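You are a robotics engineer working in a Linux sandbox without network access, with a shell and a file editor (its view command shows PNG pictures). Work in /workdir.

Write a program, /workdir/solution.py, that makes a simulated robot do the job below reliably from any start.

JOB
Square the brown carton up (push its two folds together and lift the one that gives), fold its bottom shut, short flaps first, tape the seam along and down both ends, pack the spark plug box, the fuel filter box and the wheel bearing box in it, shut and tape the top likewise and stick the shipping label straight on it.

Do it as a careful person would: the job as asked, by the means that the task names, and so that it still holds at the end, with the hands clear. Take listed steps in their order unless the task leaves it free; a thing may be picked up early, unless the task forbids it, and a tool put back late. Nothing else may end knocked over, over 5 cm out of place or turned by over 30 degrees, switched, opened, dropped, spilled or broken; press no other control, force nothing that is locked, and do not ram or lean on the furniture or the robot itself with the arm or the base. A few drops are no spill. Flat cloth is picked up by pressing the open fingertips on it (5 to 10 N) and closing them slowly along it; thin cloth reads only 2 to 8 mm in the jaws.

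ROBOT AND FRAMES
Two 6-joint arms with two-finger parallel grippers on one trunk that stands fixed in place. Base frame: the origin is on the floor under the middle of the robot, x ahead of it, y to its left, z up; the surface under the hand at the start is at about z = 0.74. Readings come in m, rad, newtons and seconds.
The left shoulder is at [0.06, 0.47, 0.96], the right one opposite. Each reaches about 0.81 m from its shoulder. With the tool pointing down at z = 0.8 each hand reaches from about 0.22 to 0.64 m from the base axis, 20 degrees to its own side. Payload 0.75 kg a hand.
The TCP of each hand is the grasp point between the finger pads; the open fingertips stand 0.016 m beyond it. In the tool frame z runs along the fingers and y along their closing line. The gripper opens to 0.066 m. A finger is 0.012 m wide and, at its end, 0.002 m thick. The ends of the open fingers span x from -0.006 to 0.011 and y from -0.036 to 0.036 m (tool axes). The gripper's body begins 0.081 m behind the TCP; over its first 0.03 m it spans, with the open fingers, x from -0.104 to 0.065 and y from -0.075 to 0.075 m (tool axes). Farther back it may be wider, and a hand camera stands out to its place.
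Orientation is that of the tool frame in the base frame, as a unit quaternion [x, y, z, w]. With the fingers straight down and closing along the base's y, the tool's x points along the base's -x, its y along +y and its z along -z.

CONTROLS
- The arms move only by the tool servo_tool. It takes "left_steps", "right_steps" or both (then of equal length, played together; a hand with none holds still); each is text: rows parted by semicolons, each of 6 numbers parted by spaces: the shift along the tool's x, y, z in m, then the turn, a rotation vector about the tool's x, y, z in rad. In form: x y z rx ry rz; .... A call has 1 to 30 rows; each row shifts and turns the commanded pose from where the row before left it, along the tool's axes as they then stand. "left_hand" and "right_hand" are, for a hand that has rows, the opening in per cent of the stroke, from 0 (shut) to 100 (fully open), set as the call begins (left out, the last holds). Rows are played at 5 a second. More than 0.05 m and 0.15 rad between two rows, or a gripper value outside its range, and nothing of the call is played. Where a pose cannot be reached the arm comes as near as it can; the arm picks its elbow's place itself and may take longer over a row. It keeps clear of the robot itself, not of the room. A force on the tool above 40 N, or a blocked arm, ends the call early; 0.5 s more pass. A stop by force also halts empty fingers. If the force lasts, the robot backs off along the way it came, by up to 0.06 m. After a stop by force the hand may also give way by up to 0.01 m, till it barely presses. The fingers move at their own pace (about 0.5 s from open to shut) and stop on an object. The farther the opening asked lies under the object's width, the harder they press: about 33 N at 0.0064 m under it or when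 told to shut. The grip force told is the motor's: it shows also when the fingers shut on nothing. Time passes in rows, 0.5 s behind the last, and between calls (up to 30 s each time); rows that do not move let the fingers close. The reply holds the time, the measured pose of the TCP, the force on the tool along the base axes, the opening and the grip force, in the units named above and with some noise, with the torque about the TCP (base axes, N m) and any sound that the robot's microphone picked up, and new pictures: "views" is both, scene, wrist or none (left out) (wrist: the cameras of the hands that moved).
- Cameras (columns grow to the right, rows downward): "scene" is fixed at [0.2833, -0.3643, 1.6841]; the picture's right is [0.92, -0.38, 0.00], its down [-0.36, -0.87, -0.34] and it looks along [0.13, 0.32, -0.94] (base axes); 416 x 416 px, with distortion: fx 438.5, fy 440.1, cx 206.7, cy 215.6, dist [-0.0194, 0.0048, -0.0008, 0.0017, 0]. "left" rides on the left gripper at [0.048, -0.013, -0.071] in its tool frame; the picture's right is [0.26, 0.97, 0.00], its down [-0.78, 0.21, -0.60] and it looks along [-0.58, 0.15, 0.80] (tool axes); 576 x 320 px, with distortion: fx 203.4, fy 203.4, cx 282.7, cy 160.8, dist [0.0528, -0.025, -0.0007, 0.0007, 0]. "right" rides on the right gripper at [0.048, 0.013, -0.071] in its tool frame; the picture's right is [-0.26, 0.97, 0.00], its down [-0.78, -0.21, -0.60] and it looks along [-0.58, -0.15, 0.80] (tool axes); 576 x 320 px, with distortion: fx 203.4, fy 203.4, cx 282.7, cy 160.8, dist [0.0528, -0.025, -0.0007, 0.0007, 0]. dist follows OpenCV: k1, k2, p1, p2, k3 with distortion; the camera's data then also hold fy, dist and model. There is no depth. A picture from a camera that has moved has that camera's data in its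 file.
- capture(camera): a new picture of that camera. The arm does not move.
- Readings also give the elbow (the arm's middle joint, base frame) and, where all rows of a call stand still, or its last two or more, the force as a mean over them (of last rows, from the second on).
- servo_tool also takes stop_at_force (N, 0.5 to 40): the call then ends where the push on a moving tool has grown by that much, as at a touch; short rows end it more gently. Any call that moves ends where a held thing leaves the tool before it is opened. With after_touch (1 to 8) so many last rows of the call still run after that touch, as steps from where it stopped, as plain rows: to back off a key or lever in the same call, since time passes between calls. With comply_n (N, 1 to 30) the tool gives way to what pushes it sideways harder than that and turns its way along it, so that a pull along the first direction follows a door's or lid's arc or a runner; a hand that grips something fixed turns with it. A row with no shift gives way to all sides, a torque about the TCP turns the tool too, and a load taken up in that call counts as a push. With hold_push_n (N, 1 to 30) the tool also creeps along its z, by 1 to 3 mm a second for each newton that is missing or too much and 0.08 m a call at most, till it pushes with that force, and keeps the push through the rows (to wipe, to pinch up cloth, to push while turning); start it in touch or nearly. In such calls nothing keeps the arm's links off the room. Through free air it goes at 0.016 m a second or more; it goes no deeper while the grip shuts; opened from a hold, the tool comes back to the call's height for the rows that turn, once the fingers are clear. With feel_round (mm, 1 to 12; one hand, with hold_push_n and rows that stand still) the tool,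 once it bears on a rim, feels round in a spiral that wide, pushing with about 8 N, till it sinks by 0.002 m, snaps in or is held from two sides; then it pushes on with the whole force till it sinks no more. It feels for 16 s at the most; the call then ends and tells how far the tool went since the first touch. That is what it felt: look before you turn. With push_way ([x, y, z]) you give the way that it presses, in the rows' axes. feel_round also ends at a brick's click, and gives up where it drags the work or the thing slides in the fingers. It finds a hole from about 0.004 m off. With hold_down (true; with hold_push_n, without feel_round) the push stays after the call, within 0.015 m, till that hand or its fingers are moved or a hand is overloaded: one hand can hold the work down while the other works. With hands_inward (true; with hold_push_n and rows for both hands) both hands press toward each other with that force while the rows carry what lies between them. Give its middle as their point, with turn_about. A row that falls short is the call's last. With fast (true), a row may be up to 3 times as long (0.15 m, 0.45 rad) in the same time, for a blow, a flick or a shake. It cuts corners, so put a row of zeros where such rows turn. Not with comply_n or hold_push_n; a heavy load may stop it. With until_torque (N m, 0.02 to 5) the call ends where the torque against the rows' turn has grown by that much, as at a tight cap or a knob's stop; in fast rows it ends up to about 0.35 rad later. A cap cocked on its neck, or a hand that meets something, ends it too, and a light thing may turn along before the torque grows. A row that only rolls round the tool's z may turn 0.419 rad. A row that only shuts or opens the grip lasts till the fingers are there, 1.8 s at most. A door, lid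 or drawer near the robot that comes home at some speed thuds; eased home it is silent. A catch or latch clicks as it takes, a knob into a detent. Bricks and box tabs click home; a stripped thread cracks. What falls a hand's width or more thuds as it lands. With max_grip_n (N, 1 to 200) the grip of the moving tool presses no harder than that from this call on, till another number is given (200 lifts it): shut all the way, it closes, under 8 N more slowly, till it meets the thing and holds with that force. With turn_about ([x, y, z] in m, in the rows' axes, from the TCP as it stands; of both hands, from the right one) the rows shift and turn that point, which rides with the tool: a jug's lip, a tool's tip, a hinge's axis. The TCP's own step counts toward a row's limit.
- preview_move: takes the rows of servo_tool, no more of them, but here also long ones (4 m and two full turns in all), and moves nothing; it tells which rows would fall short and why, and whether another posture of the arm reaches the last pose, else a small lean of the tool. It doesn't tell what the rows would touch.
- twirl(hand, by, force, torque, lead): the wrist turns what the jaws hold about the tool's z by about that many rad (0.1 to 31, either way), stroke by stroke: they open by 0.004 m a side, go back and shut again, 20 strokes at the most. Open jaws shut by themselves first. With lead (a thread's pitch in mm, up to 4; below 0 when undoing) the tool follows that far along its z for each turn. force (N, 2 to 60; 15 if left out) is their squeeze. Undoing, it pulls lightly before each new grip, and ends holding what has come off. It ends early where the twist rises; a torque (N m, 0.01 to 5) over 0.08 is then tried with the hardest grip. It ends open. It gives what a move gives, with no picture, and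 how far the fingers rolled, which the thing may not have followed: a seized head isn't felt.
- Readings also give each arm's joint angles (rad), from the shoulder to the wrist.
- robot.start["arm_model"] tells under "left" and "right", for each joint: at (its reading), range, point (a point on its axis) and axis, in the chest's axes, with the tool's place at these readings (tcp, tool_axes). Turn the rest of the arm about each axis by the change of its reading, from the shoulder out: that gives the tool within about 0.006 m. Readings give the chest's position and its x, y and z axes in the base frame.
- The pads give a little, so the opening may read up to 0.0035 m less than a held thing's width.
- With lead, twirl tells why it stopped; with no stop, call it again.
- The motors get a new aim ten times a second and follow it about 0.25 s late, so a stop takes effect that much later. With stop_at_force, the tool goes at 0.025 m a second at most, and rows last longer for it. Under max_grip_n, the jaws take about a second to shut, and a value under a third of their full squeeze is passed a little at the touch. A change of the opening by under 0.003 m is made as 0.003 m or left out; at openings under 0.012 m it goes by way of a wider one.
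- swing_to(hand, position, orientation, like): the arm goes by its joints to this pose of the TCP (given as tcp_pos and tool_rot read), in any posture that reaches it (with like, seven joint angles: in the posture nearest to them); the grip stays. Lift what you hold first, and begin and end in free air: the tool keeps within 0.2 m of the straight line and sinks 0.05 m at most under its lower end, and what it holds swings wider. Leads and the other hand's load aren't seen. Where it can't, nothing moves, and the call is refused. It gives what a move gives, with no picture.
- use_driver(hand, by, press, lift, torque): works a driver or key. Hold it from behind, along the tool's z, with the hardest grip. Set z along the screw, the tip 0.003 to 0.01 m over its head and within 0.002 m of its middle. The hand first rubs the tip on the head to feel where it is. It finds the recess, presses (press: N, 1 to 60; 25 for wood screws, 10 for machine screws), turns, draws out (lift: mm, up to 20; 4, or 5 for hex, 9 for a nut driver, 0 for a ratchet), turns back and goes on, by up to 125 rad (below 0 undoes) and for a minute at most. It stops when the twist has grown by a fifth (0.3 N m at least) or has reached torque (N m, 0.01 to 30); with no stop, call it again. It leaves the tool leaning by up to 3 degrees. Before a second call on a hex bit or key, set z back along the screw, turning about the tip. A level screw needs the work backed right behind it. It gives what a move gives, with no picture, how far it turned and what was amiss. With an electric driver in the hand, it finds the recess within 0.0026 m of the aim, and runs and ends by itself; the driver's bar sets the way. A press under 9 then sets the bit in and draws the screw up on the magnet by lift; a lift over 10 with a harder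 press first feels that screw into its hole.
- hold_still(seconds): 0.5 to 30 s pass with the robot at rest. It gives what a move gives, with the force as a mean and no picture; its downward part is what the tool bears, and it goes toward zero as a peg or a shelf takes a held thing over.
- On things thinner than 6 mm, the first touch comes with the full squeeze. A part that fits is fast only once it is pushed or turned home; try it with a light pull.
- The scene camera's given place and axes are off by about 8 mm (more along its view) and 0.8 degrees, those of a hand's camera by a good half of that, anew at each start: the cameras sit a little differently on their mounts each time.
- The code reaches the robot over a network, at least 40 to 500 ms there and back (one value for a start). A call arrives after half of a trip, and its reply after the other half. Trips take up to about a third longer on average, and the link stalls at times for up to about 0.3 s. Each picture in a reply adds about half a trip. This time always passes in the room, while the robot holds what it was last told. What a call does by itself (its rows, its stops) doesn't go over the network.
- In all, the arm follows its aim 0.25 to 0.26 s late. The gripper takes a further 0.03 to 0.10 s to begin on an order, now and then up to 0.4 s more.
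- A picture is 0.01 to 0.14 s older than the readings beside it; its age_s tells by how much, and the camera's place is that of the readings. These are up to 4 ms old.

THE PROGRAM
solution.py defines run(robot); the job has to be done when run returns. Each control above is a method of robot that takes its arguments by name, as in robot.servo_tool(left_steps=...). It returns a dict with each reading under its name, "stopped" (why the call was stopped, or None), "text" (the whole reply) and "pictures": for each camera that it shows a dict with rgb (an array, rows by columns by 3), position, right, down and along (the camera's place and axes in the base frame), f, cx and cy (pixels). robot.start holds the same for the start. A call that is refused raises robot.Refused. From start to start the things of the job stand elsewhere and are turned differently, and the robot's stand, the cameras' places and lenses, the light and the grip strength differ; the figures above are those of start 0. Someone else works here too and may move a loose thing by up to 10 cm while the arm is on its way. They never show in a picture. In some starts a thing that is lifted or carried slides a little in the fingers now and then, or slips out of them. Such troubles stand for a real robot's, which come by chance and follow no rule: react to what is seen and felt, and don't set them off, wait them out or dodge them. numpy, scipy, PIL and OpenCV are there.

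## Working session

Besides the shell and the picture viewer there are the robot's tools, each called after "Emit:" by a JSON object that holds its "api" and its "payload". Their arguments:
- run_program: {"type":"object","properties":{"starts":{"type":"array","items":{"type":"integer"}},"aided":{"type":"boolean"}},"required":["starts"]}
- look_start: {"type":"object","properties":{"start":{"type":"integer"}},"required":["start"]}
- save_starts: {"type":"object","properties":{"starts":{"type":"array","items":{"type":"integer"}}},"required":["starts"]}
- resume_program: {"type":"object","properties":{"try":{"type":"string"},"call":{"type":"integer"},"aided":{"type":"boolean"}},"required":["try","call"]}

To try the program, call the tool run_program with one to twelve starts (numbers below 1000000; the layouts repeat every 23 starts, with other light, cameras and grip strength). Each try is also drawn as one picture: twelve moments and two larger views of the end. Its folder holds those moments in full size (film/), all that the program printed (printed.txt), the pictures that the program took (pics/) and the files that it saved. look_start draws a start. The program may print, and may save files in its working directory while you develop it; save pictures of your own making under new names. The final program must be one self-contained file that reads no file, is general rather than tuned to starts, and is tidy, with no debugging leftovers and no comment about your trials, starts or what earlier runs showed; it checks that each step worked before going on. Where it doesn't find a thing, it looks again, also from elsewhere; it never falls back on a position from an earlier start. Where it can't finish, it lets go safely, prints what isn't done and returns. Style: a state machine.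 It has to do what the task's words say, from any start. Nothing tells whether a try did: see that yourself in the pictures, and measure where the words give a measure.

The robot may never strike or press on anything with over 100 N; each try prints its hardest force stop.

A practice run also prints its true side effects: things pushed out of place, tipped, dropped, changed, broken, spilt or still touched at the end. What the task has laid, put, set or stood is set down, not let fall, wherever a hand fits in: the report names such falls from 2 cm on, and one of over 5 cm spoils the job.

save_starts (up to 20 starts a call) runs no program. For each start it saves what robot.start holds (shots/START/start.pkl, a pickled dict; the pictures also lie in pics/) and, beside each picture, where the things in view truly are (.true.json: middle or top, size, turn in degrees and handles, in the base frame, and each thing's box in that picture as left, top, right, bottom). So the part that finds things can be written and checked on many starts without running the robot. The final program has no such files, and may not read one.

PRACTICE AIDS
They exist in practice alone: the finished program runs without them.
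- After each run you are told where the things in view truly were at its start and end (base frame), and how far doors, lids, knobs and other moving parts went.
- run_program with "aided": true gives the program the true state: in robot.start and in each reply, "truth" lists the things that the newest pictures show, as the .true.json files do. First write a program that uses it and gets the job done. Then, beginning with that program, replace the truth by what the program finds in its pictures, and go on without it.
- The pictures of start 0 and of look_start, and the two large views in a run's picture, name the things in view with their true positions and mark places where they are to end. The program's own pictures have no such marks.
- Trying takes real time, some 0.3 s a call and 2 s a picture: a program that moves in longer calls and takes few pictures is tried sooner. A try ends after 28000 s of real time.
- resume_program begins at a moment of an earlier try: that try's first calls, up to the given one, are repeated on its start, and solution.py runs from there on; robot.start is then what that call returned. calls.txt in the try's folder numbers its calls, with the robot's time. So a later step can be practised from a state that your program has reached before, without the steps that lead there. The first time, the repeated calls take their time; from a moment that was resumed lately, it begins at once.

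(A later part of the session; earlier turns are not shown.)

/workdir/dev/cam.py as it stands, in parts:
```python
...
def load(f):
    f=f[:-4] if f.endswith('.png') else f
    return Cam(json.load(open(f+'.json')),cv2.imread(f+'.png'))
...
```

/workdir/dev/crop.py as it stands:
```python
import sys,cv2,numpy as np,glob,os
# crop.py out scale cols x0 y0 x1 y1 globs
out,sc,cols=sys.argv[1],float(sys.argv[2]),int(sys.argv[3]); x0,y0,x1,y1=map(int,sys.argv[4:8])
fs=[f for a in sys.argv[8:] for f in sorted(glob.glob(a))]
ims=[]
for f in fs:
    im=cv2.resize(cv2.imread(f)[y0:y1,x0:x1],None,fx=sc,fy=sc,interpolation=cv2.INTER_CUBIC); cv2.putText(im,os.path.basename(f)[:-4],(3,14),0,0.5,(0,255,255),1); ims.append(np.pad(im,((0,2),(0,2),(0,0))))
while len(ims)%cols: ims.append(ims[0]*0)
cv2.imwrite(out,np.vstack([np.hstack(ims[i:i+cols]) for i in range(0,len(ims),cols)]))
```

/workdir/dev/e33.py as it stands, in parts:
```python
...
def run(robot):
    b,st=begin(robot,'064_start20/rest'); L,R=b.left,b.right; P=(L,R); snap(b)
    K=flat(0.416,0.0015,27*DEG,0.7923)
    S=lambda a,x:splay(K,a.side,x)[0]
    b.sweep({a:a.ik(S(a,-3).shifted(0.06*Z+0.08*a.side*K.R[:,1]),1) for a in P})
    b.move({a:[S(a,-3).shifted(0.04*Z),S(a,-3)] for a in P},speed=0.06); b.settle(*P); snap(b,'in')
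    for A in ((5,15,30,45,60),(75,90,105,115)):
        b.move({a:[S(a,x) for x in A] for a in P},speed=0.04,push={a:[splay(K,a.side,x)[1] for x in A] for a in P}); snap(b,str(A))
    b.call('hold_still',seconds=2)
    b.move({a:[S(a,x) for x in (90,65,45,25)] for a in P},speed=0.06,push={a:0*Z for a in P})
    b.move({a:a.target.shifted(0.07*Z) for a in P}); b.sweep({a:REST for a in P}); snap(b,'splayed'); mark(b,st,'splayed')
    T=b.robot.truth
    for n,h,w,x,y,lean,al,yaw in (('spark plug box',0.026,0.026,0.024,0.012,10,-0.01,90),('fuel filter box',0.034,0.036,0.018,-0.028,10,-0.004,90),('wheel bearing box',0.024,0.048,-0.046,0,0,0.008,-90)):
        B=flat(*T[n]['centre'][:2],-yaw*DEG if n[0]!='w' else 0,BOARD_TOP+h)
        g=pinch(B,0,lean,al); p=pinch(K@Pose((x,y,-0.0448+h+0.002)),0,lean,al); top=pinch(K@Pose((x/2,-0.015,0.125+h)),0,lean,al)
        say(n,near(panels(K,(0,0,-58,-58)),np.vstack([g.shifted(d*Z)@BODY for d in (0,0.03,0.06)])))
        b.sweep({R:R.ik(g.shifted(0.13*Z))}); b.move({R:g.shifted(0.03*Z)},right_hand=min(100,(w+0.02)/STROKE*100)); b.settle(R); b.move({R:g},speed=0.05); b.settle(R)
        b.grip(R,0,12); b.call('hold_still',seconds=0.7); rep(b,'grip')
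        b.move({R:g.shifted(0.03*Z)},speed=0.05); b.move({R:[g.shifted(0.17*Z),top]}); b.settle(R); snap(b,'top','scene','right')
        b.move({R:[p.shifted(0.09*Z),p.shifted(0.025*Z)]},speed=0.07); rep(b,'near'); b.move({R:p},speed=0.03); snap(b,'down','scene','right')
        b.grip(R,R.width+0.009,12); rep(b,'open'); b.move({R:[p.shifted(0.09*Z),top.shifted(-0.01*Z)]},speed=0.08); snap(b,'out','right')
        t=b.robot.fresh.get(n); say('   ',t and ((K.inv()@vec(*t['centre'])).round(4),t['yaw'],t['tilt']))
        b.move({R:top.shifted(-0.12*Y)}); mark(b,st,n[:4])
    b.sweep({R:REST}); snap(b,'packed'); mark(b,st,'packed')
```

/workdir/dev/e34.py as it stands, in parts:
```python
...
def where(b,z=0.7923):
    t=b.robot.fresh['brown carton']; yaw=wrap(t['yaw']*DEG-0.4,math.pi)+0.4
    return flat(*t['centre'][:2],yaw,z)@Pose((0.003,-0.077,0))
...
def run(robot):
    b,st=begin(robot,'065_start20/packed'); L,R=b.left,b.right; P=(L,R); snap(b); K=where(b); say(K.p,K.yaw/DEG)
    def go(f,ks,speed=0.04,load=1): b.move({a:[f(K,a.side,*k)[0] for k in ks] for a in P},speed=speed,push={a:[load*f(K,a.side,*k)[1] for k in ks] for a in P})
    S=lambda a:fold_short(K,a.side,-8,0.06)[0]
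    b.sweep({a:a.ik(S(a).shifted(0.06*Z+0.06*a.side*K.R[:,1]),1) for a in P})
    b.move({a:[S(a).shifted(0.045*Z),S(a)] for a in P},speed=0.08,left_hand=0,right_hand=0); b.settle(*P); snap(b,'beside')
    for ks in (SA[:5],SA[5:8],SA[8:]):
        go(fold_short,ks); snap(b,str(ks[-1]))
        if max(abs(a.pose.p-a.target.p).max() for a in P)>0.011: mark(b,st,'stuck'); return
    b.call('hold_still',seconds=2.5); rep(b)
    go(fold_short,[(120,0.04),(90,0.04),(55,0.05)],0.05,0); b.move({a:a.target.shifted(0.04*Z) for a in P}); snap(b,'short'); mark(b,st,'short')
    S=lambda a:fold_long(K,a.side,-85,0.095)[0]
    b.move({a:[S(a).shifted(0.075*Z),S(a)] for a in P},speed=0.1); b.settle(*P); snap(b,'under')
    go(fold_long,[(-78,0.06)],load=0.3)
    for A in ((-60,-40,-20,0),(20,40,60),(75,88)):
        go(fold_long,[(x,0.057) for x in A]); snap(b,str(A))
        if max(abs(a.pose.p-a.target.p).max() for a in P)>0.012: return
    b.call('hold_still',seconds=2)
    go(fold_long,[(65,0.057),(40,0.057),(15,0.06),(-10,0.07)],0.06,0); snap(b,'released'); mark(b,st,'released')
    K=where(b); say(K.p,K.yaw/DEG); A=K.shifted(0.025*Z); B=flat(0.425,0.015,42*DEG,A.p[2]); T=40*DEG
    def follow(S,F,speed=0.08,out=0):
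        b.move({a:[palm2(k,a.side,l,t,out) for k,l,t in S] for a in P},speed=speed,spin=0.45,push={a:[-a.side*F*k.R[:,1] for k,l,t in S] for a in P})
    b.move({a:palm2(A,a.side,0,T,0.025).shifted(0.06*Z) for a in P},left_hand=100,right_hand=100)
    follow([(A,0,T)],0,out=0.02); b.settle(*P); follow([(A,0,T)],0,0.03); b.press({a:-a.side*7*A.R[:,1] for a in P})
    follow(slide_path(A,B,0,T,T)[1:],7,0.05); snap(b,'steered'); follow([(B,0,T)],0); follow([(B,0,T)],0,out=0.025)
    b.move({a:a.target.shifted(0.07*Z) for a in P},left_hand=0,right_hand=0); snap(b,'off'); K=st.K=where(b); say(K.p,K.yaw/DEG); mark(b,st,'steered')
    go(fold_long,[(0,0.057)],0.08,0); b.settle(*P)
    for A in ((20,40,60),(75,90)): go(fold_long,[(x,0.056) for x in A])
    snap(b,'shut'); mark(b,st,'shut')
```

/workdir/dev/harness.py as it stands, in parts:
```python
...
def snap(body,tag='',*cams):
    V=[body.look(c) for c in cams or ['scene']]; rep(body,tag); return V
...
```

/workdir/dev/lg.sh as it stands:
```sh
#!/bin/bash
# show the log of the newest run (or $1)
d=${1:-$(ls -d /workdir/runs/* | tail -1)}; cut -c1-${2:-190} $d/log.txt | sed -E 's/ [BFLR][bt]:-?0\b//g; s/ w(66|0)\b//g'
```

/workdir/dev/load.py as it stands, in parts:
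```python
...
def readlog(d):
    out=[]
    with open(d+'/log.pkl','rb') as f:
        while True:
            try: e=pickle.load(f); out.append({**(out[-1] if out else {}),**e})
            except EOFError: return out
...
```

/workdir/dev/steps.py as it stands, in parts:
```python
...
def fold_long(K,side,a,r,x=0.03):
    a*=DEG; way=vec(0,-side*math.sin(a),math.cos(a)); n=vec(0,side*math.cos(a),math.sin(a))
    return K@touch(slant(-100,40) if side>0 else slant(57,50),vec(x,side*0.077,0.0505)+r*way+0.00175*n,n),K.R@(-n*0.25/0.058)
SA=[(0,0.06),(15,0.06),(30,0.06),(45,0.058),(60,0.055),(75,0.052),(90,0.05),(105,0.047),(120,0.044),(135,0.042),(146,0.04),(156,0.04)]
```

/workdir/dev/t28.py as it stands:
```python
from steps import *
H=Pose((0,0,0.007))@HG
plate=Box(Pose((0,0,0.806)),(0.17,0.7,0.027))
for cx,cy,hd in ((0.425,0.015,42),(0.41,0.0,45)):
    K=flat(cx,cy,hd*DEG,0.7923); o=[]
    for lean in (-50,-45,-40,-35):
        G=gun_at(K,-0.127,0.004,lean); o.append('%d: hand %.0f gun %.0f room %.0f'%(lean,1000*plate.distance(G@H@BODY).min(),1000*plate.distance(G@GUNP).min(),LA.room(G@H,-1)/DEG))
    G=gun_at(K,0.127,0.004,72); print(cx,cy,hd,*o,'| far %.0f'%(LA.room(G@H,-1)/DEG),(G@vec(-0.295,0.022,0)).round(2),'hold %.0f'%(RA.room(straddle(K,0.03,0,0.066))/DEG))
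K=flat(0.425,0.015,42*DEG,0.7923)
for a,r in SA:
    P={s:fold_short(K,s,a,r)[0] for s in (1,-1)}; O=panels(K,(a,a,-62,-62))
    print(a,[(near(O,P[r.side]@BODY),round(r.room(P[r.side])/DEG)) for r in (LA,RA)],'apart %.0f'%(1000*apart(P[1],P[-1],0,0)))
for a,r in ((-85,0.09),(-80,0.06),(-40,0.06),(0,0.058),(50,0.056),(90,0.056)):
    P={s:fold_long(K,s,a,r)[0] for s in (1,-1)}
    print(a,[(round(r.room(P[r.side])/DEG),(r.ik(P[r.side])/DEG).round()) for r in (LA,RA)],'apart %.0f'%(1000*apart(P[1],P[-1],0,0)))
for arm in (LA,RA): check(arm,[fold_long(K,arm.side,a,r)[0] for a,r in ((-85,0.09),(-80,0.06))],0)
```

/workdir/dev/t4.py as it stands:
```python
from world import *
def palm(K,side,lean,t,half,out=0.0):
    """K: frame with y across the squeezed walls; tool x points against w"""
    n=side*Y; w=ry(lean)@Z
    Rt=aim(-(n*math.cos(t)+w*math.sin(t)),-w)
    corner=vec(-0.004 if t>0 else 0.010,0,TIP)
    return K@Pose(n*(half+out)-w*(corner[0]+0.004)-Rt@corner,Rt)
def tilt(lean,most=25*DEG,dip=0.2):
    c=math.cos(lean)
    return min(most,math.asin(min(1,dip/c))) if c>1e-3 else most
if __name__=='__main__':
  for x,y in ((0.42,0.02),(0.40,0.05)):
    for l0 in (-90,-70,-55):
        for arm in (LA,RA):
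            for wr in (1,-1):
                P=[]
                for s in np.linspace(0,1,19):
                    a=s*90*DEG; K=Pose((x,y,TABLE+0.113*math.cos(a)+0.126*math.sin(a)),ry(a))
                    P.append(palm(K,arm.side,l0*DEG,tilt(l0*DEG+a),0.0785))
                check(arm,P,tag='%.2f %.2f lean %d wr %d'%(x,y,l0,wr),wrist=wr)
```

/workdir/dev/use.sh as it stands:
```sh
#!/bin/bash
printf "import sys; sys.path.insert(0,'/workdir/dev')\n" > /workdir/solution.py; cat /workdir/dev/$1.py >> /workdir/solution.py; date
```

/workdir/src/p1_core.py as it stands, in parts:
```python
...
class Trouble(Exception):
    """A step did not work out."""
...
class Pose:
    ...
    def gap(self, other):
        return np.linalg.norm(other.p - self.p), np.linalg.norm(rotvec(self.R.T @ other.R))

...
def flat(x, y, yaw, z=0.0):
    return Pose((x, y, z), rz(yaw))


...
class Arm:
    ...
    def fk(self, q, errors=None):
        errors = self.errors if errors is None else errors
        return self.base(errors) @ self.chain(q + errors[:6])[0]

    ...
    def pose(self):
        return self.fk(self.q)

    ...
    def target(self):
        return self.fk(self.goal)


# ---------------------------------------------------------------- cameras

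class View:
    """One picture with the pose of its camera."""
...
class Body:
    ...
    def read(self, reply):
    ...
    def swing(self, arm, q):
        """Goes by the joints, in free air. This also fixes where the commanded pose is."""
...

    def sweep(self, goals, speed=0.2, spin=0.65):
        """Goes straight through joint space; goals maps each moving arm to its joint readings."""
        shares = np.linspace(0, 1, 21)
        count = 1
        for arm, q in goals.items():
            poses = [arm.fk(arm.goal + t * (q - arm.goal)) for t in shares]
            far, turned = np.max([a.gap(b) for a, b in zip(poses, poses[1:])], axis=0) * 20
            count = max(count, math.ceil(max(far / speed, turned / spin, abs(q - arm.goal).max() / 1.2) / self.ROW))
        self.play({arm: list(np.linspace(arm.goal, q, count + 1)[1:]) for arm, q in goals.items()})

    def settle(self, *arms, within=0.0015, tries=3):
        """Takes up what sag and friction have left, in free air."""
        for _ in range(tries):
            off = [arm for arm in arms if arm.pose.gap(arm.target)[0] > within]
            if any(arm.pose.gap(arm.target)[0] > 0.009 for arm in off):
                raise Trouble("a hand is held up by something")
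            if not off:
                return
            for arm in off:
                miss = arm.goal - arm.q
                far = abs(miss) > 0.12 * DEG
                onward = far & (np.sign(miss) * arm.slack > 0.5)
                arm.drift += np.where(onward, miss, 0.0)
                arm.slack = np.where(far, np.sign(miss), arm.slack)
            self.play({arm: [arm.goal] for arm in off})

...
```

```bash
cd /workdir; sed -i 's/slant(-100,40) if side>0/slant(-78-K.yaw\/DEG,45) if side>0/' dev/steps.py; python3 - <<'E'
s=open('/workdir/src/p1_core.py').read()
s=s.replace("""        for arm, q in goals.items():
            poses = [arm.fk(arm.goal + t""","""        for arm, q in goals.items():
            arm.drift = np.zeros(6)
            poses = [arm.fk(arm.goal + t""")
s=s.replace("def sweep(self, goals, speed=0.2, spin=0.65):","def sweep(self, goals, speed=0.2, spin=0.65, **options):").replace("[1:]) for arm, q in goals.items()})","[1:]) for arm, q in goals.items()}, **options)")
open('/workdir/src/p1_core.py','w').write(s)
s=open('/workdir/dev/e34.py').read()
s=s.replace("K.R[:,1]),1) for a in P})","K.R[:,1]),1) for a in P},left_hand=0,right_hand=0,max_grip_n=200)").replace("speed=0.08,left_hand=0,right_hand=0)","speed=0.08)")
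open('/workdir/dev/e34.py','w').write(s)
E
python3 dev/t28.py | cut -c1-200 | sed -n '15,30p'; dev/use.sh e34
```

```text
-85 [(23, array([  34.,   11.,  133.,   89.,   29., -124.])), (14, array([ 23.,  56.,  51.,  53.,  68., -95.]))] apart 316
-80 [(22, array([  35.,   15.,  126.,   85.,   29., -117.])), (16, array([ 26.,  54.,  56.,  54.,  65., -95.]))] apart 256
-40 [(23, array([  36.,   11.,  121.,   71.,   30., -101.])), (20, array([ 27.,  50.,  56.,  53.,  66., -91.]))] apart 225
0 [(25, array([ 37.,  15., 111.,  61.,  32., -89.])), (24, array([ 31.,  46.,  59.,  53.,  63., -88.]))] apart 149
50 [(25, array([ 38.,  24., 101.,  60.,  32., -86.])), (24, array([ 36.,  46.,  64.,  54.,  57., -89.]))] apart 63
90 [(23, array([ 39.,  30.,  98.,  64.,  30., -91.])), (21, array([ 38.,  49.,  65.,  57.,  53., -92.]))] apart 33
 left room 22 jump 6 [  34.   11.  126.   85.   29. -124.] [  35.   15.  133.   89.   29. -117.] {}
 right room 14 jump 5 [ 23.  54.  51.  53.  65. -95.] [ 26.  56.  56.  54.  68. -95.] {}
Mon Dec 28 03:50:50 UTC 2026
```

Emit:
{"api": "resume_program", "payload": {"try": "065_start20", "call": 386, "aided": true}}

```text
start 20: the program ran to its end; ended at 645 s after 4 calls; force stops 0; side effects: none; picture: runs/067_start20/film.png
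truly, at the start (base frame, m): brown carton middle [0.465, 0.105, 0.742], turned -90.0 degrees; spark plug box middle [0.355, -0.325, 0.759], turned -90.0 degrees; brown carton inside top [0.42, 0.105, 0.818], turned -90.0 degrees; fuel filter box middle [0.43, -0.35, 0.763], turned -90.0 degrees; wheel bearing box middle [0.435, -0.24, 0.758], turned -90.0 degrees; shipping label middle [0.56, -0.315, 0.821], turned -90.0 degrees; spares board middle [0.48, -0.295, 0.743], turned -90.0 degrees; label feeder middle [0.586, -0.315, 0.783], turned -90.0 degrees; brown carton left bottom flap middle [0.38, 0.14, 0.748], turned to 0.0 degrees (shut 90.0, open 0.0); brown carton front bottom flap middle [0.376, 0.105, 0.742], turned to 0.0 degrees (shut 90.0, open 0.0); brown carton left wall middle [0.465, 0.14, 0.748], turned to 2.0 degrees (shut 90.0, open 0.0); brown carton back bottom flap middle [0.376, -0.045, 0.751], turned to 0.0 degrees (shut 90.0, open 0.0); brown carton back wall middle [0.465, -0.045, 0.751], turned to 178.0 degrees (shut 90.0, open 0.0); brown carton right bottom flap middle [0.38, -0.08, 0.744], turned to -0.0 degrees (shut 90.0, open 0.0); brown carton left top flap middle [0.55, 0.14, 0.748], turned to 0.0 degrees (shut 90.0, open 0.0); brown carton front top flap middle [0.554, 0.105, 0.742], turned to 0.0 degrees (shut 90.0, open 0.0)
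truly, at the end (base frame, m): brown carton middle [0.382, 0.066, 0.792], turned 27.0 degrees; spark plug box middle [0.436, 0.02, 0.76], turned 26.0 degrees; brown carton inside top [0.417, -0.003, 0.748], turned 27.0 degrees; fuel filter box middle [0.449, -0.017, 0.763], turned 27.0 degrees; wheel bearing box middle [0.381, -0.018, 0.772], turned -63.0 degrees; brown carton right top flap middle [0.52, 0.05, 0.877], turned to 0.1 degrees (shut 90.0, open 0.0); brown carton left top flap middle [0.321, -0.052, 0.877], turned to 1.3 degrees (shut 90.0, open 0.0); brown carton right wall middle [0.52, 0.05, 0.792], turned to 87.5 degrees (shut 90.0, open 0.0); brown carton left wall middle [0.321, -0.052, 0.792], turned to 87.5 degrees (shut 90.0, open 0.0); brown carton right bottom flap middle [0.487, 0.031, 0.746], turned to 90.1 degrees (shut 90.0, open 0.0); brown carton back top flap middle [0.474, -0.099, 0.859], turned to -64.5 degrees (shut 90.0, open 0.0); brown carton front top flap middle [0.367, 0.097, 0.859], turned to -64.6 degrees (shut 90.0, open 0.0); brown carton left bottom flap middle [0.354, -0.033, 0.746], turned to 90.0 degrees (shut 90.0, open 0.0); brown carton back wall middle [0.458, -0.068, 0.792], turned to 92.5 degrees (shut 90.0, open 0.0); brown carton back bottom flap middle [0.441, -0.034, 0.742], turned to 90.3 degrees (shut 90.0, open 0.0); brown carton front bottom flap middle [0.4, 0.032, 0.742], turned to 90.4 degrees (shut 90.0, open 0.0)
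truly, parts that move: brown carton left bottom flap turns from 90 (shut) to 0 (open) degrees: 0 at the start, 0 to 90 on the way, 90 at the end; brown carton front bottom flap turns from 90 (shut) to 0 (open) degrees: 0 at the start, 0 to 90.4 on the way, 90.4 at the end; brown carton left wall turns from 90 (shut) to 0 (open) degrees: 2 at the start, 2 to 87.5 on the way, 87.5 at the end; brown carton back bottom flap turns from 90 (shut) to 0 (open) degrees: 0 at the start, 0 to 90.3 on the way, 90.3 at the end; brown carton back wall turns from 90 (shut) to 0 (open) degrees: 178 at the start, 92.5 to 178 on the way, 92.5 at the end; brown carton right bottom flap turns from 90 (shut) to 0 (open) degrees: -0 at the start, -0 to 90.1 on the way, 90.1 at the end; brown carton left top flap turns from 90 (shut) to 0 (open) degrees: 0 at the start, 0 to 1.3 on the way, 1.3 at the end; brown carton front top flap turns from 90 (shut) to 0 (open) degrees: 0 at the start, -64.6 to 0 on the way, -64.6 at the end
```

```bash
cd /workdir; dev/lg.sh "" 200; d=$(ls -d runs/* | tail -1); python3 dev/crop.py v/a.png 1.3 5 90 40 330 300 "$d/p0*_scene.png"
```

```text
387  l e[-4, -2, 1] F[0, 1, 1] r e[3, 0, 5] F[7, -1, 2] w57 |  C[0.382, 0.066, 0.792] y27 t90
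[ 0.4196 -0.0012  0.7923] 27.000000000000007
Traceback (most recent call last):
  File "/workdir/dev/harness.py", line 48, in run
    try: f(robot)
         ~^^^^^^^
  File "solution.py", line 13, in run
    b.move({a:[S(a).shifted(0.045*Z),S(a)] for a in P},speed=0.08); b.settle(*P); snap(b,'beside')
                                                                    ~~~~~~~~^^^^
  File "/workdir/src/p1_core.py", line 434, in settle
    raise Trouble("a hand is held up by something")
load.Trouble: a hand is held up by something
```

View /workdir/v/a.png

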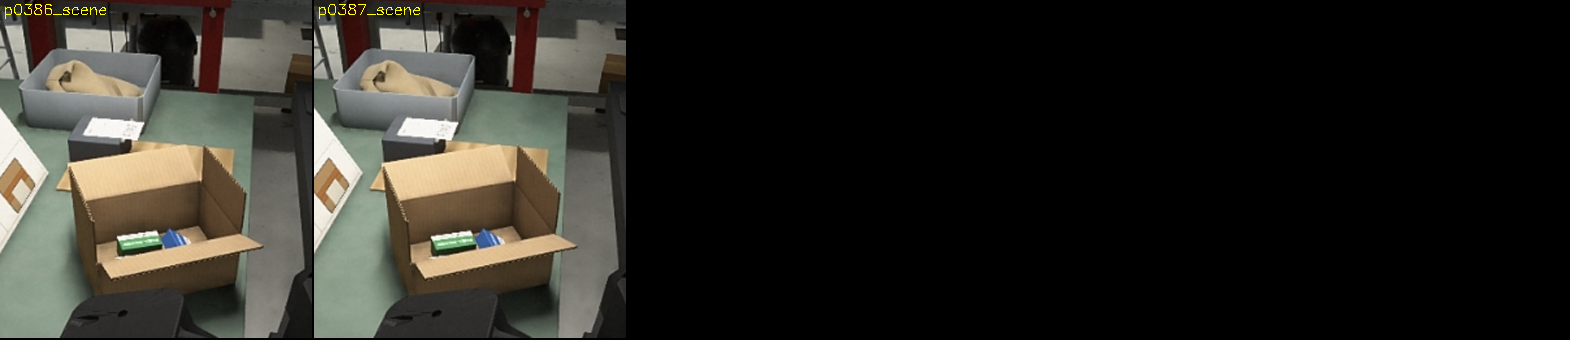

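```bash
cd /workdir; python3 - <<'E'
import sys; sys.path.insert(0,'dev')
from steps import *
L=readlog('runs/067_start20'); b,st,n=pickle.load(open('runs/065_start20/packed.pkl','rb'))
K=flat(0.4196,-0.0012,27*DEG,0.7923)
for e in L[2:]:
    b.read(e)
    for h,a in b.arms.items():
        A=e['arms'][h]; nom=Pose(e[h+'_tcp_pos'],Rotation.from_quat(e[h+'_tool_rot']).as_matrix())
        print(e['n'],h,((a.pose.p-a.fk(A['goal']).p)*1000).round(1),a.width,a.force,((a.q-A['goal'])/DEG).round(1),(A['goal']/DEG).round(),'sent-meas',((A['sent']-nom.p)*1000).round(1))
print(L[-1]['text'][:900])
E
```

```text
388 left [ 0.1 -2.   0.7] 0.0 [-11.6   9.   -2.7] [ 0.2  0.2 -0.5 -0.1  0.1  0.3] [ 34.  28.  70.  16.  59. -31.] sent-meas [ 2.4 -2.   8.9]
388 right [-0.6 -1.1  2.2] 0.0 [-6.7 -6.8 -1. ] [ 0.1 -0.5  0.3 -0.3 -0.1  0.2] [ 42.  13.  93.  25.  70. -82.] sent-meas [3.3 5.7 4.2]
389 left [ 1.1 -3.3  0.6] 0.0 [ 3.3 -1.9  5.9] [ 0.2  0.7 -1.5 -0.3  0.7  0.2] [ 37.  42.  56.  15.  58. -28.] sent-meas [-1.6  0.4  3.9]
389 right [-0.9 -1.1  0.8] 0.0 [2.4 0.7 4. ] [ 0.  -0.4  0.4 -0.1 -0.1  0.1] [ 49.  21.  94.  27.  59. -79.] sent-meas [0.2 2.8 0.3]
390 left [-2.1 -1.3 -9.7] 0.0 [ 16.8 -12.3  -0.3] [ 0.2  0.7  0.3 -0.  -0.4 -0.1] [ 37.  42.  56.  15.  58. -28.] sent-meas [ 1.8  2.5 33.3]
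390 right [-1.1  0.2 -1. ] 0.0 [-6.8 -8.6 -0.7] [ 0.2  0.   0.1 -0.1 -0.1 -0.1] [ 49.  21.  94.  27.  59. -79.] sent-meas [1.9 4.1 4.5]
clock: 644.7
left_tcp_pos: [0.5328, 0.0593, 0.9116]
left_tool_rot: [0.481, 0.845, -0.138, 0.19]
left_ft_force: [16.8, -12.3, -0.3]
left_wrist_torque: [0.11, 0.09, -0.06]
left_grip_width: 0.0
left_gripper_force: 25.9
left_joint angles: [0.646, 0.754, 0.0, 0.981, 0.262, 1.0, -0.485]
left_elbow: [0.2592, 0.3202, 1.1381]
right_tcp_pos: [0.3035, -0.0682, 0.9114]
right_tool_rot: [0.83, -0.517, -0.182, -0.102]
right_ft_force: [-6.8, -8.6, -0.7]
right_wrist_torque: [0.2, -0.16, -0.15]
right_grip_width: 0.0
right_gripper_force: 26.1
right_joint angles: [0.862, 0.363, 0.0, 1.639, 0.461, 1.031, -1.384]
right_elbow: [0.166, -0.3469, 1.2191]
left joints allow a turn about the tool's z of: [2.443, -3.491]
right joints allow a turn about the tool's z of: [4.363, -1.571]
chest position: [0.0, 0.0002, 0.9601]
chest axes: [[1.0, 0.0, 0.0], [0.0, 1.0, 0.0], [0.0, 0.0, 1.0]]
```

```bash
cd /workdir; python3 - <<'E'
import sys; sys.path.insert(0,'dev')
from steps import *
L=readlog('runs/065_start20'); b,st,n=pickle.load(open('runs/065_start20/packed.pkl','rb'))
for e in L[15:30]+L[36:42]:
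    b.read(e); a=b.left; A=e['arms']['left']
    print(e['n'],e['call'],[k for k in e['kw']],e['clock'],((a.q-A['goal'])/DEG).round(2),e['left_tcp_pos'],A['sent'].round(4))
E
```

```text
320 servo_tool ['views', 'left_steps', 'right_steps'] 531.2 [ 1.32 -0.11  0.   -0.8   0.23  1.03] [0.275, 0.5224, 1.0558] [0.2705 0.5263 1.0585]
321 capture ['camera'] 531.2 [ 1.32 -0.11  0.   -0.8   0.23  1.03] [0.275, 0.5224, 1.0558] [0.2705 0.5263 1.0585]
322 servo_tool ['views', 'right_steps'] 534.9 [ 1.15 -0.17  0.17 -0.8   0.34  1.03] [0.2737, 0.523, 1.0549] [0.2705 0.5263 1.0585]
323 servo_tool ['views', 'right_steps', 'right_hand'] 536.6 [ 1.03 -0.17  0.29 -0.69  0.34  1.03] [0.2734, 0.5229, 1.0547] [0.2705 0.5263 1.0585]
324 servo_tool ['views', 'right_steps'] 537.5 [ 1.03 -0.17  0.29 -0.69  0.34  1.03] [0.2733, 0.5229, 1.0546] [0.2705 0.5263 1.0585]
325 servo_tool ['views', 'right_steps'] 538.5 [ 1.03 -0.17  0.29 -0.69  0.34  1.03] [0.2732, 0.5229, 1.0545] [0.2705 0.5263 1.0585]
326 servo_tool ['views', 'right_steps'] 539.4 [ 1.03 -0.29  0.29 -0.69  0.34  1.03] [0.273, 0.5229, 1.0543] [0.2705 0.5263 1.0585]
327 servo_tool ['views', 'right_steps'] 540.7 [ 1.03 -0.29  0.4  -0.69  0.34  1.03] [0.2728, 0.5229, 1.0543] [0.2705 0.5263 1.0585]
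328 servo_tool ['views', 'right_steps'] 541.6 [ 1.03 -0.29  0.4  -0.69  0.4   1.03] [0.2727, 0.5229, 1.0542] [0.2705 0.5263 1.0585]
329 servo_tool ['views', 'right_steps'] 542.6 [ 1.03 -0.29  0.4  -0.69  0.4   1.03] [0.2726, 0.5228, 1.0542] [0.2705 0.5263 1.0585]
330 servo_tool ['views', 'right_steps', 'max_grip_n', 'right_hand'] 545.4 [ 1.03 -0.29  0.4  -0.69  0.4   1.03] [0.2723, 0.5229, 1.0542] [0.2705 0.5263 1.0585]
331 hold_still ['seconds'] 546.8 [ 1.03 -0.4   0.4  -0.69  0.4   1.03] [0.2722, 0.5229, 1.0542] [0.2705 0.5263 1.0585]
332 servo_tool ['views', 'right_steps'] 548.1 [ 1.03 -0.4   0.46 -0.69  0.4   1.15] [0.2721, 0.5229, 1.0542] [0.2705 0.5263 1.0585]
333 servo_tool ['views', 'right_steps'] 554.4 [ 1.03 -0.52  0.46 -0.69  0.4   1.15] [0.2718, 0.5229, 1.0543] [0.2705 0.5263 1.0585]
334 servo_tool ['views', 'right_steps'] 555.3 [ 1.03 -0.52  0.46 -0.69  0.4   1.15] [0.2718, 0.5229, 1.0543] [0.2705 0.5263 1.0585]
341 servo_tool ['views', 'right_steps', 'max_grip_n', 'right_hand'] 563.2 [ 0.92 -0.52  0.46 -0.69  0.4   1.15] [0.2716, 0.5226, 1.0545] [0.2705 0.5263 1.0585]
342 servo_tool ['views', 'right_steps'] 566.3 [ 0.92 -0.57  0.46 -0.69  0.4   1.15] [0.2715, 0.5226, 1.0546] [0.2705 0.5263 1.0585]
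343 capture ['camera'] 566.3 [ 0.92 -0.57  0.46 -0.69  0.4   1.15] [0.2715, 0.5226, 1.0546] [0.2705 0.5263 1.0585]
344 servo_tool ['views', 'right_steps'] 568.6 [ 0.92 -0.57  0.46 -0.69  0.4   1.15] [0.2715, 0.5226, 1.0547] [0.2705 0.5263 1.0585]
345 servo_tool ['views', 'right_steps'] 572.5 [ 0.92 -0.57  0.46 -0.69  0.4   1.15] [0.2714, 0.5226, 1.0548] [0.2705 0.5263 1.0585]
346 servo_tool ['views', 'right_steps', 'right_hand'] 574.2 [ 0.92 -0.57  0.46 -0.69  0.4   1.15] [0.2714, 0.5226, 1.0548] [0.2705 0.5263 1.0585]
```

```bash
cd /workdir; python3 - <<'E'
s=open('/workdir/src/p1_core.py').read()
s=s.replace("""        for _ in range(tries):
            off = [arm for arm in arms if arm.pose.gap(arm.target)[0] > within]
            if any(arm.pose.gap(arm.target)[0] > 0.009 for arm in off):
                raise Trouble("a hand is held up by something")
""","""        if any(arm.miss > 0.011 for arm in arms):
            raise Trouble("a hand is held up by something")
        for _ in range(tries):
            off = [arm for arm in arms if arm.miss > within]
""")
s=s.replace("arm.drift += np.where(onward, miss, 0.0)","arm.drift += np.where(onward, 1.0, 0.6 * far) * miss")
s=s.replace("""        return self.fk(self.goal)
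""","""        return self.fk(self.goal)

    @property
    def miss(self):
        return self.pose.gap(self.target)[0]
""")
open('/workdir/src/p1_core.py','w').write(s)
s=open('/workdir/dev/e34.py').read()
s=s.replace("P=(L,R); snap(b);","P=(L,R); L.drift*=0; R.drift*=0; b.swing(L,REST); b.swing(R,REST); snap(b);")
open('/workdir/dev/e34.py','w').write(s)
E
dev/use.sh e34
```

```text
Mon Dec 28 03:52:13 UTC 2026
```

Emit:
{"api": "resume_program", "payload": {"try": "065_start20", "call": 386, "aided": true}}

```text
start 20: the program ran to its end; ended at 696 s after 40 calls; force stops 0; side effects: pk carton is still touched; pk carton back is still touched; picture: runs/068_start20/film.png
truly, at the start (base frame, m): brown carton middle [0.465, 0.105, 0.742], turned -90.0 degrees; spark plug box middle [0.355, -0.325, 0.759], turned -90.0 degrees; brown carton inside top [0.42, 0.105, 0.818], turned -90.0 degrees; fuel filter box middle [0.43, -0.35, 0.763], turned -90.0 degrees; wheel bearing box middle [0.435, -0.24, 0.758], turned -90.0 degrees; shipping label middle [0.56, -0.315, 0.821], turned -90.0 degrees; spares board middle [0.48, -0.295, 0.743], turned -90.0 degrees; label feeder middle [0.586, -0.315, 0.783], turned -90.0 degrees; brown carton left bottom flap middle [0.38, 0.14, 0.748], turned to 0.0 degrees (shut 90.0, open 0.0); brown carton front bottom flap middle [0.376, 0.105, 0.742], turned to 0.0 degrees (shut 90.0, open 0.0); brown carton left wall middle [0.465, 0.14, 0.748], turned to 2.0 degrees (shut 90.0, open 0.0); brown carton back bottom flap middle [0.376, -0.045, 0.751], turned to 0.0 degrees (shut 90.0, open 0.0); brown carton back wall middle [0.465, -0.045, 0.751], turned to 178.0 degrees (shut 90.0, open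 0.0); brown carton right bottom flap middle [0.38, -0.08, 0.744], turned to -0.0 degrees (shut 90.0, open 0.0); brown carton left top flap middle [0.55, 0.14, 0.748], turned to 0.0 degrees (shut 90.0, open 0.0); brown carton front top flap middle [0.554, 0.105, 0.742], turned to 0.0 degrees (shut 90.0, open 0.0)
truly, at the end (base frame, m): brown carton middle [0.392, 0.064, 0.792], turned 25.0 degrees; brown carton inside top [0.424, -0.006, 0.748], turned 25.0 degrees; fuel filter box middle [0.455, -0.022, 0.763], turned 24.0 degrees; shipping label middle [0.56, -0.315, 0.821], turned -90.0 degrees; brown carton back wall middle [0.461, -0.073, 0.792], turned to 92.2 degrees (shut 90.0, open 0.0); brown carton front top flap middle [0.4, 0.046, 0.876], turned to 31.3 degrees (shut 90.0, open 0.0); brown carton back top flap middle [0.452, -0.053, 0.874], turned to 35.6 degrees (shut 90.0, open 0.0); brown carton back bottom flap middle [0.445, -0.038, 0.742], turned to 90.2 degrees (shut 90.0, open 0.0); brown carton right top flap middle [0.494, 0.025, 0.84], turned to 88.2 degrees (shut 90.0, open 0.0); brown carton left top flap middle [0.359, -0.034, 0.84], turned to 88.0 degrees (shut 90.0, open 0.0); brown carton right wall middle [0.528, 0.042, 0.792], turned to 87.8 degrees (shut 90.0, open 0.0); brown carton left wall middle [0.325, -0.052, 0.792], turned to 87.8 degrees (shut 90.0, open 0.0); spares board middle [0.48, -0.295, 0.743], turned -90.0 degrees; label feeder middle [0.586, -0.315, 0.783], turned -90.0 degrees; tape gun board middle [0.48, 0.34, 0.743], turned -90.0 degrees; red tape gun middle [0.482, 0.338, 0.775], turned 0.0 degrees
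truly, parts that move: brown carton left bottom flap turns from 90 (shut) to 0 (open) degrees: 0 at the start, 0 to 90 on the way, 90 at the end; brown carton front bottom flap turns from 90 (shut) to 0 (open) degrees: 0 at the start, 0 to 90.4 on the way, 90.2 at the end; brown carton left wall turns from 90 (shut) to 0 (open) degrees: 2 at the start, 2 to 87.8 on the way, 87.8 at the end; brown carton back bottom flap turns from 90 (shut) to 0 (open) degrees: 0 at the start, 0 to 90.2 on the way, 90.2 at the end; brown carton back wall turns from 90 (shut) to 0 (open) degrees: 178 at the start, 92.2 to 178 on the way, 92.2 at the end; brown carton right bottom flap turns from 90 (shut) to 0 (open) degrees: -0 at the start, -0 to 90.1 on the way, 89.9 at the end; brown carton left top flap turns from 90 (shut) to 0 (open) degrees: 0 at the start, 0 to 149.6 on the way, 88 at the end; brown carton front top flap turns from 90 (shut) to 0 (open) degrees: 0 at the start, -64.6 to 82.3 on the way, 31.3 at the end
```

```bash
cd /workdir; dev/lg.sh "" 200; d=$(ls -d runs/* | tail -1); python3 dev/crop.py v/a.png 1.3 5 90 40 330 300 "$d/p0*_scene.png"
```

```text
389  l e[1, 0, -2] F[-6, -2, -4] r e[0, 0, 0] F[7, 1, 5] w57 |  C[0.382, 0.066, 0.792] y27 t90
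[ 0.4196 -0.0012  0.7923] 27.000000000000007
395 beside l e[0, -3, 3] F[-14, 10, -2] r e[-1, 0, -1] F[5, 5, -3] |  Bt:-64 Bw:92 Fb:90 Ft:-65 Lb:90 Lt:1 Lw:88 Rb:90 Rw:88 C[0.382, 0.066, 0.792] y27 t90
397 (60, 0.055) l e[2, 0, 7] F[6, -2, 4] r e[1, 2, 4] F[-9, -7, 5] |  Bt:-64 Bw:92 Fb:90 Ft:-64 Lb:90 Lt:56 Lw:88 Rb:90 Rt:49 Rw:88 C[0.379, 0.065, 0.792] y28 t90
399 (105, 0.047) l e[-4, -3, -2] F[2, -6, 7] r e[1, -1, 0] F[4, 4, 7] |  Bt:-64 Bw:92 Fb:90 Ft:-64 Lb:90 Lt:102 Lw:88 Rb:90 Rt:102 Rw:88 C[0.379, 0.065, 0.792] y28 t90
401 (156, 0.04) l e[1, 0, 2] F[-12, 2, 3] r e[2, 0, 2] F[14, 12, 0] |  Bt:-64 Bw:92 Fb:90 Ft:-64 Lb:90 Lt:150 Lw:88 Rb:90 Rt:151 Rw:88 C[0.38, 0.065, 0.792] y28 t90
402  l e[1, -1, 2] F[-13, 3, 6] r e[0, 1, 2] F[13, 10, 0] |  Bt:-64 Bw:92 Fb:90 Ft:-64 Lb:90 Lt:150 Lw:88 Rb:90 Rt:151 Rw:88 C[0.38, 0.065, 0.792] y28 t90
405 short l e[-1, -2, 2] F[0, 2, -6] r e[2, 0, 2] F[0, 0, -6] |  Bt:-64 Bw:92 Fb:90 Ft:-64 Lb:90 Lt:87 Lw:88 Rb:90 Rt:88 Rw:88 C[0.38, 0.065, 0.792] y28 t90
MARK short call 405 t 664.0 wall 37
410 under l e[-2, -1, -1] F[-8, 4, 3] r e[-1, -1, -2] F[3, 0, 3] |  Bt:-64 Bw:92 Fb:90 Ft:-64 Lt:87 Rb:90 Rt:88 Rw:88 C[0.38, 0.065, 0.792] y28 t90
413 (-60, -40, -20, 0) l e[-1, -2, 0] F[-9, 8, 1] r e[-4, 4, 3] F[2, -2, -5] |  Bt:6 Bw:92 Fb:90 Ft:-3 Lt:87 Lw:88 Rb:90 Rt:88 Rw:88 C[0.391, 0.065, 0.792] y25 t90
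415 (20, 40, 60) l e[-1, -2, 1] F[-8, 8, 5] r e[-1, 1, 1] F[-7, -8, 5] |  Bt:60 Bw:92 Fb:90 Ft:53 Lt:89 Lw:88 Rb:90 Rt:89 Rw:88 C[0.391, 0.066, 0.792] y25 t90
417 (75, 88) l e[-1, -3, 3] F[-7, 7, 8] r e[1, 0, 2] F[-6, -6, 8] |  Bt:86 Bw:92 Fb:90 Ft:81 Lt:89 Lw:88 Rb:90 Rt:90 Rw:88 C[0.391, 0.066, 0.792] y25 t90
420 released l e[1, -1, 1] F[9, -8, -4] r e[-1, 0, -1] F[11, 6, -4] |  Bt:36 Bw:92 Fb:90 Ft:32 Lt:88 Lw:88 Rb:90 Rt:88 Rw:88 C[0.391, 0.066, 0.792] y25 t90
MARK released call 420 t 687.4 wall 70
[ 0.4263 -0.0025  0.7923] 25.000000000000004
Traceback (most recent call last):
  File "/workdir/dev/harness.py", line 48, in run
    try: f(robot)
         ~^^^^^^^
  File "solution.py", line 32, in run
    follow(slide_path(A,B,0,T,T)[1:],7,0.05); snap(b,'steered'); follow([(B,0,T)],0); follow([(B,0,T)],0,out=0.025)
    ~~~~~~^^^^^^^^^^^^^^^^^^^^^^^^^^^^^^^^^^
  File "solution.py", line 29, in follow
    b.move({a:[palm2(k,a.side,l,t,out) for k,l,t in S] for a in P},speed=speed,spin=0.45,push={a:[-a.side*F*k.R[:,1] for k,l,t in S] for a in P})
    ~~~~~~^^^^^^^^^^^^^^^^^^^^^^^^^^^^^^^^^^^^^^^^^^^^^^^^^^^^^^^^^^^^^^^^^^^^^^^^^^^^^^^^^^^^^^^^^^^^^^^^^^^^^^^^^^^^^^^^^^^^^^^^^^^^^^^^^^^^^^^
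  File "/workdir/src/p1_core.py", line 414, in move
    raise Trouble(f"the {arm.name} arm cannot follow a path near {pose.p.round(3)}")
load.Trouble: the left arm cannot follow a path near [0.368 0.083 0.828]
```

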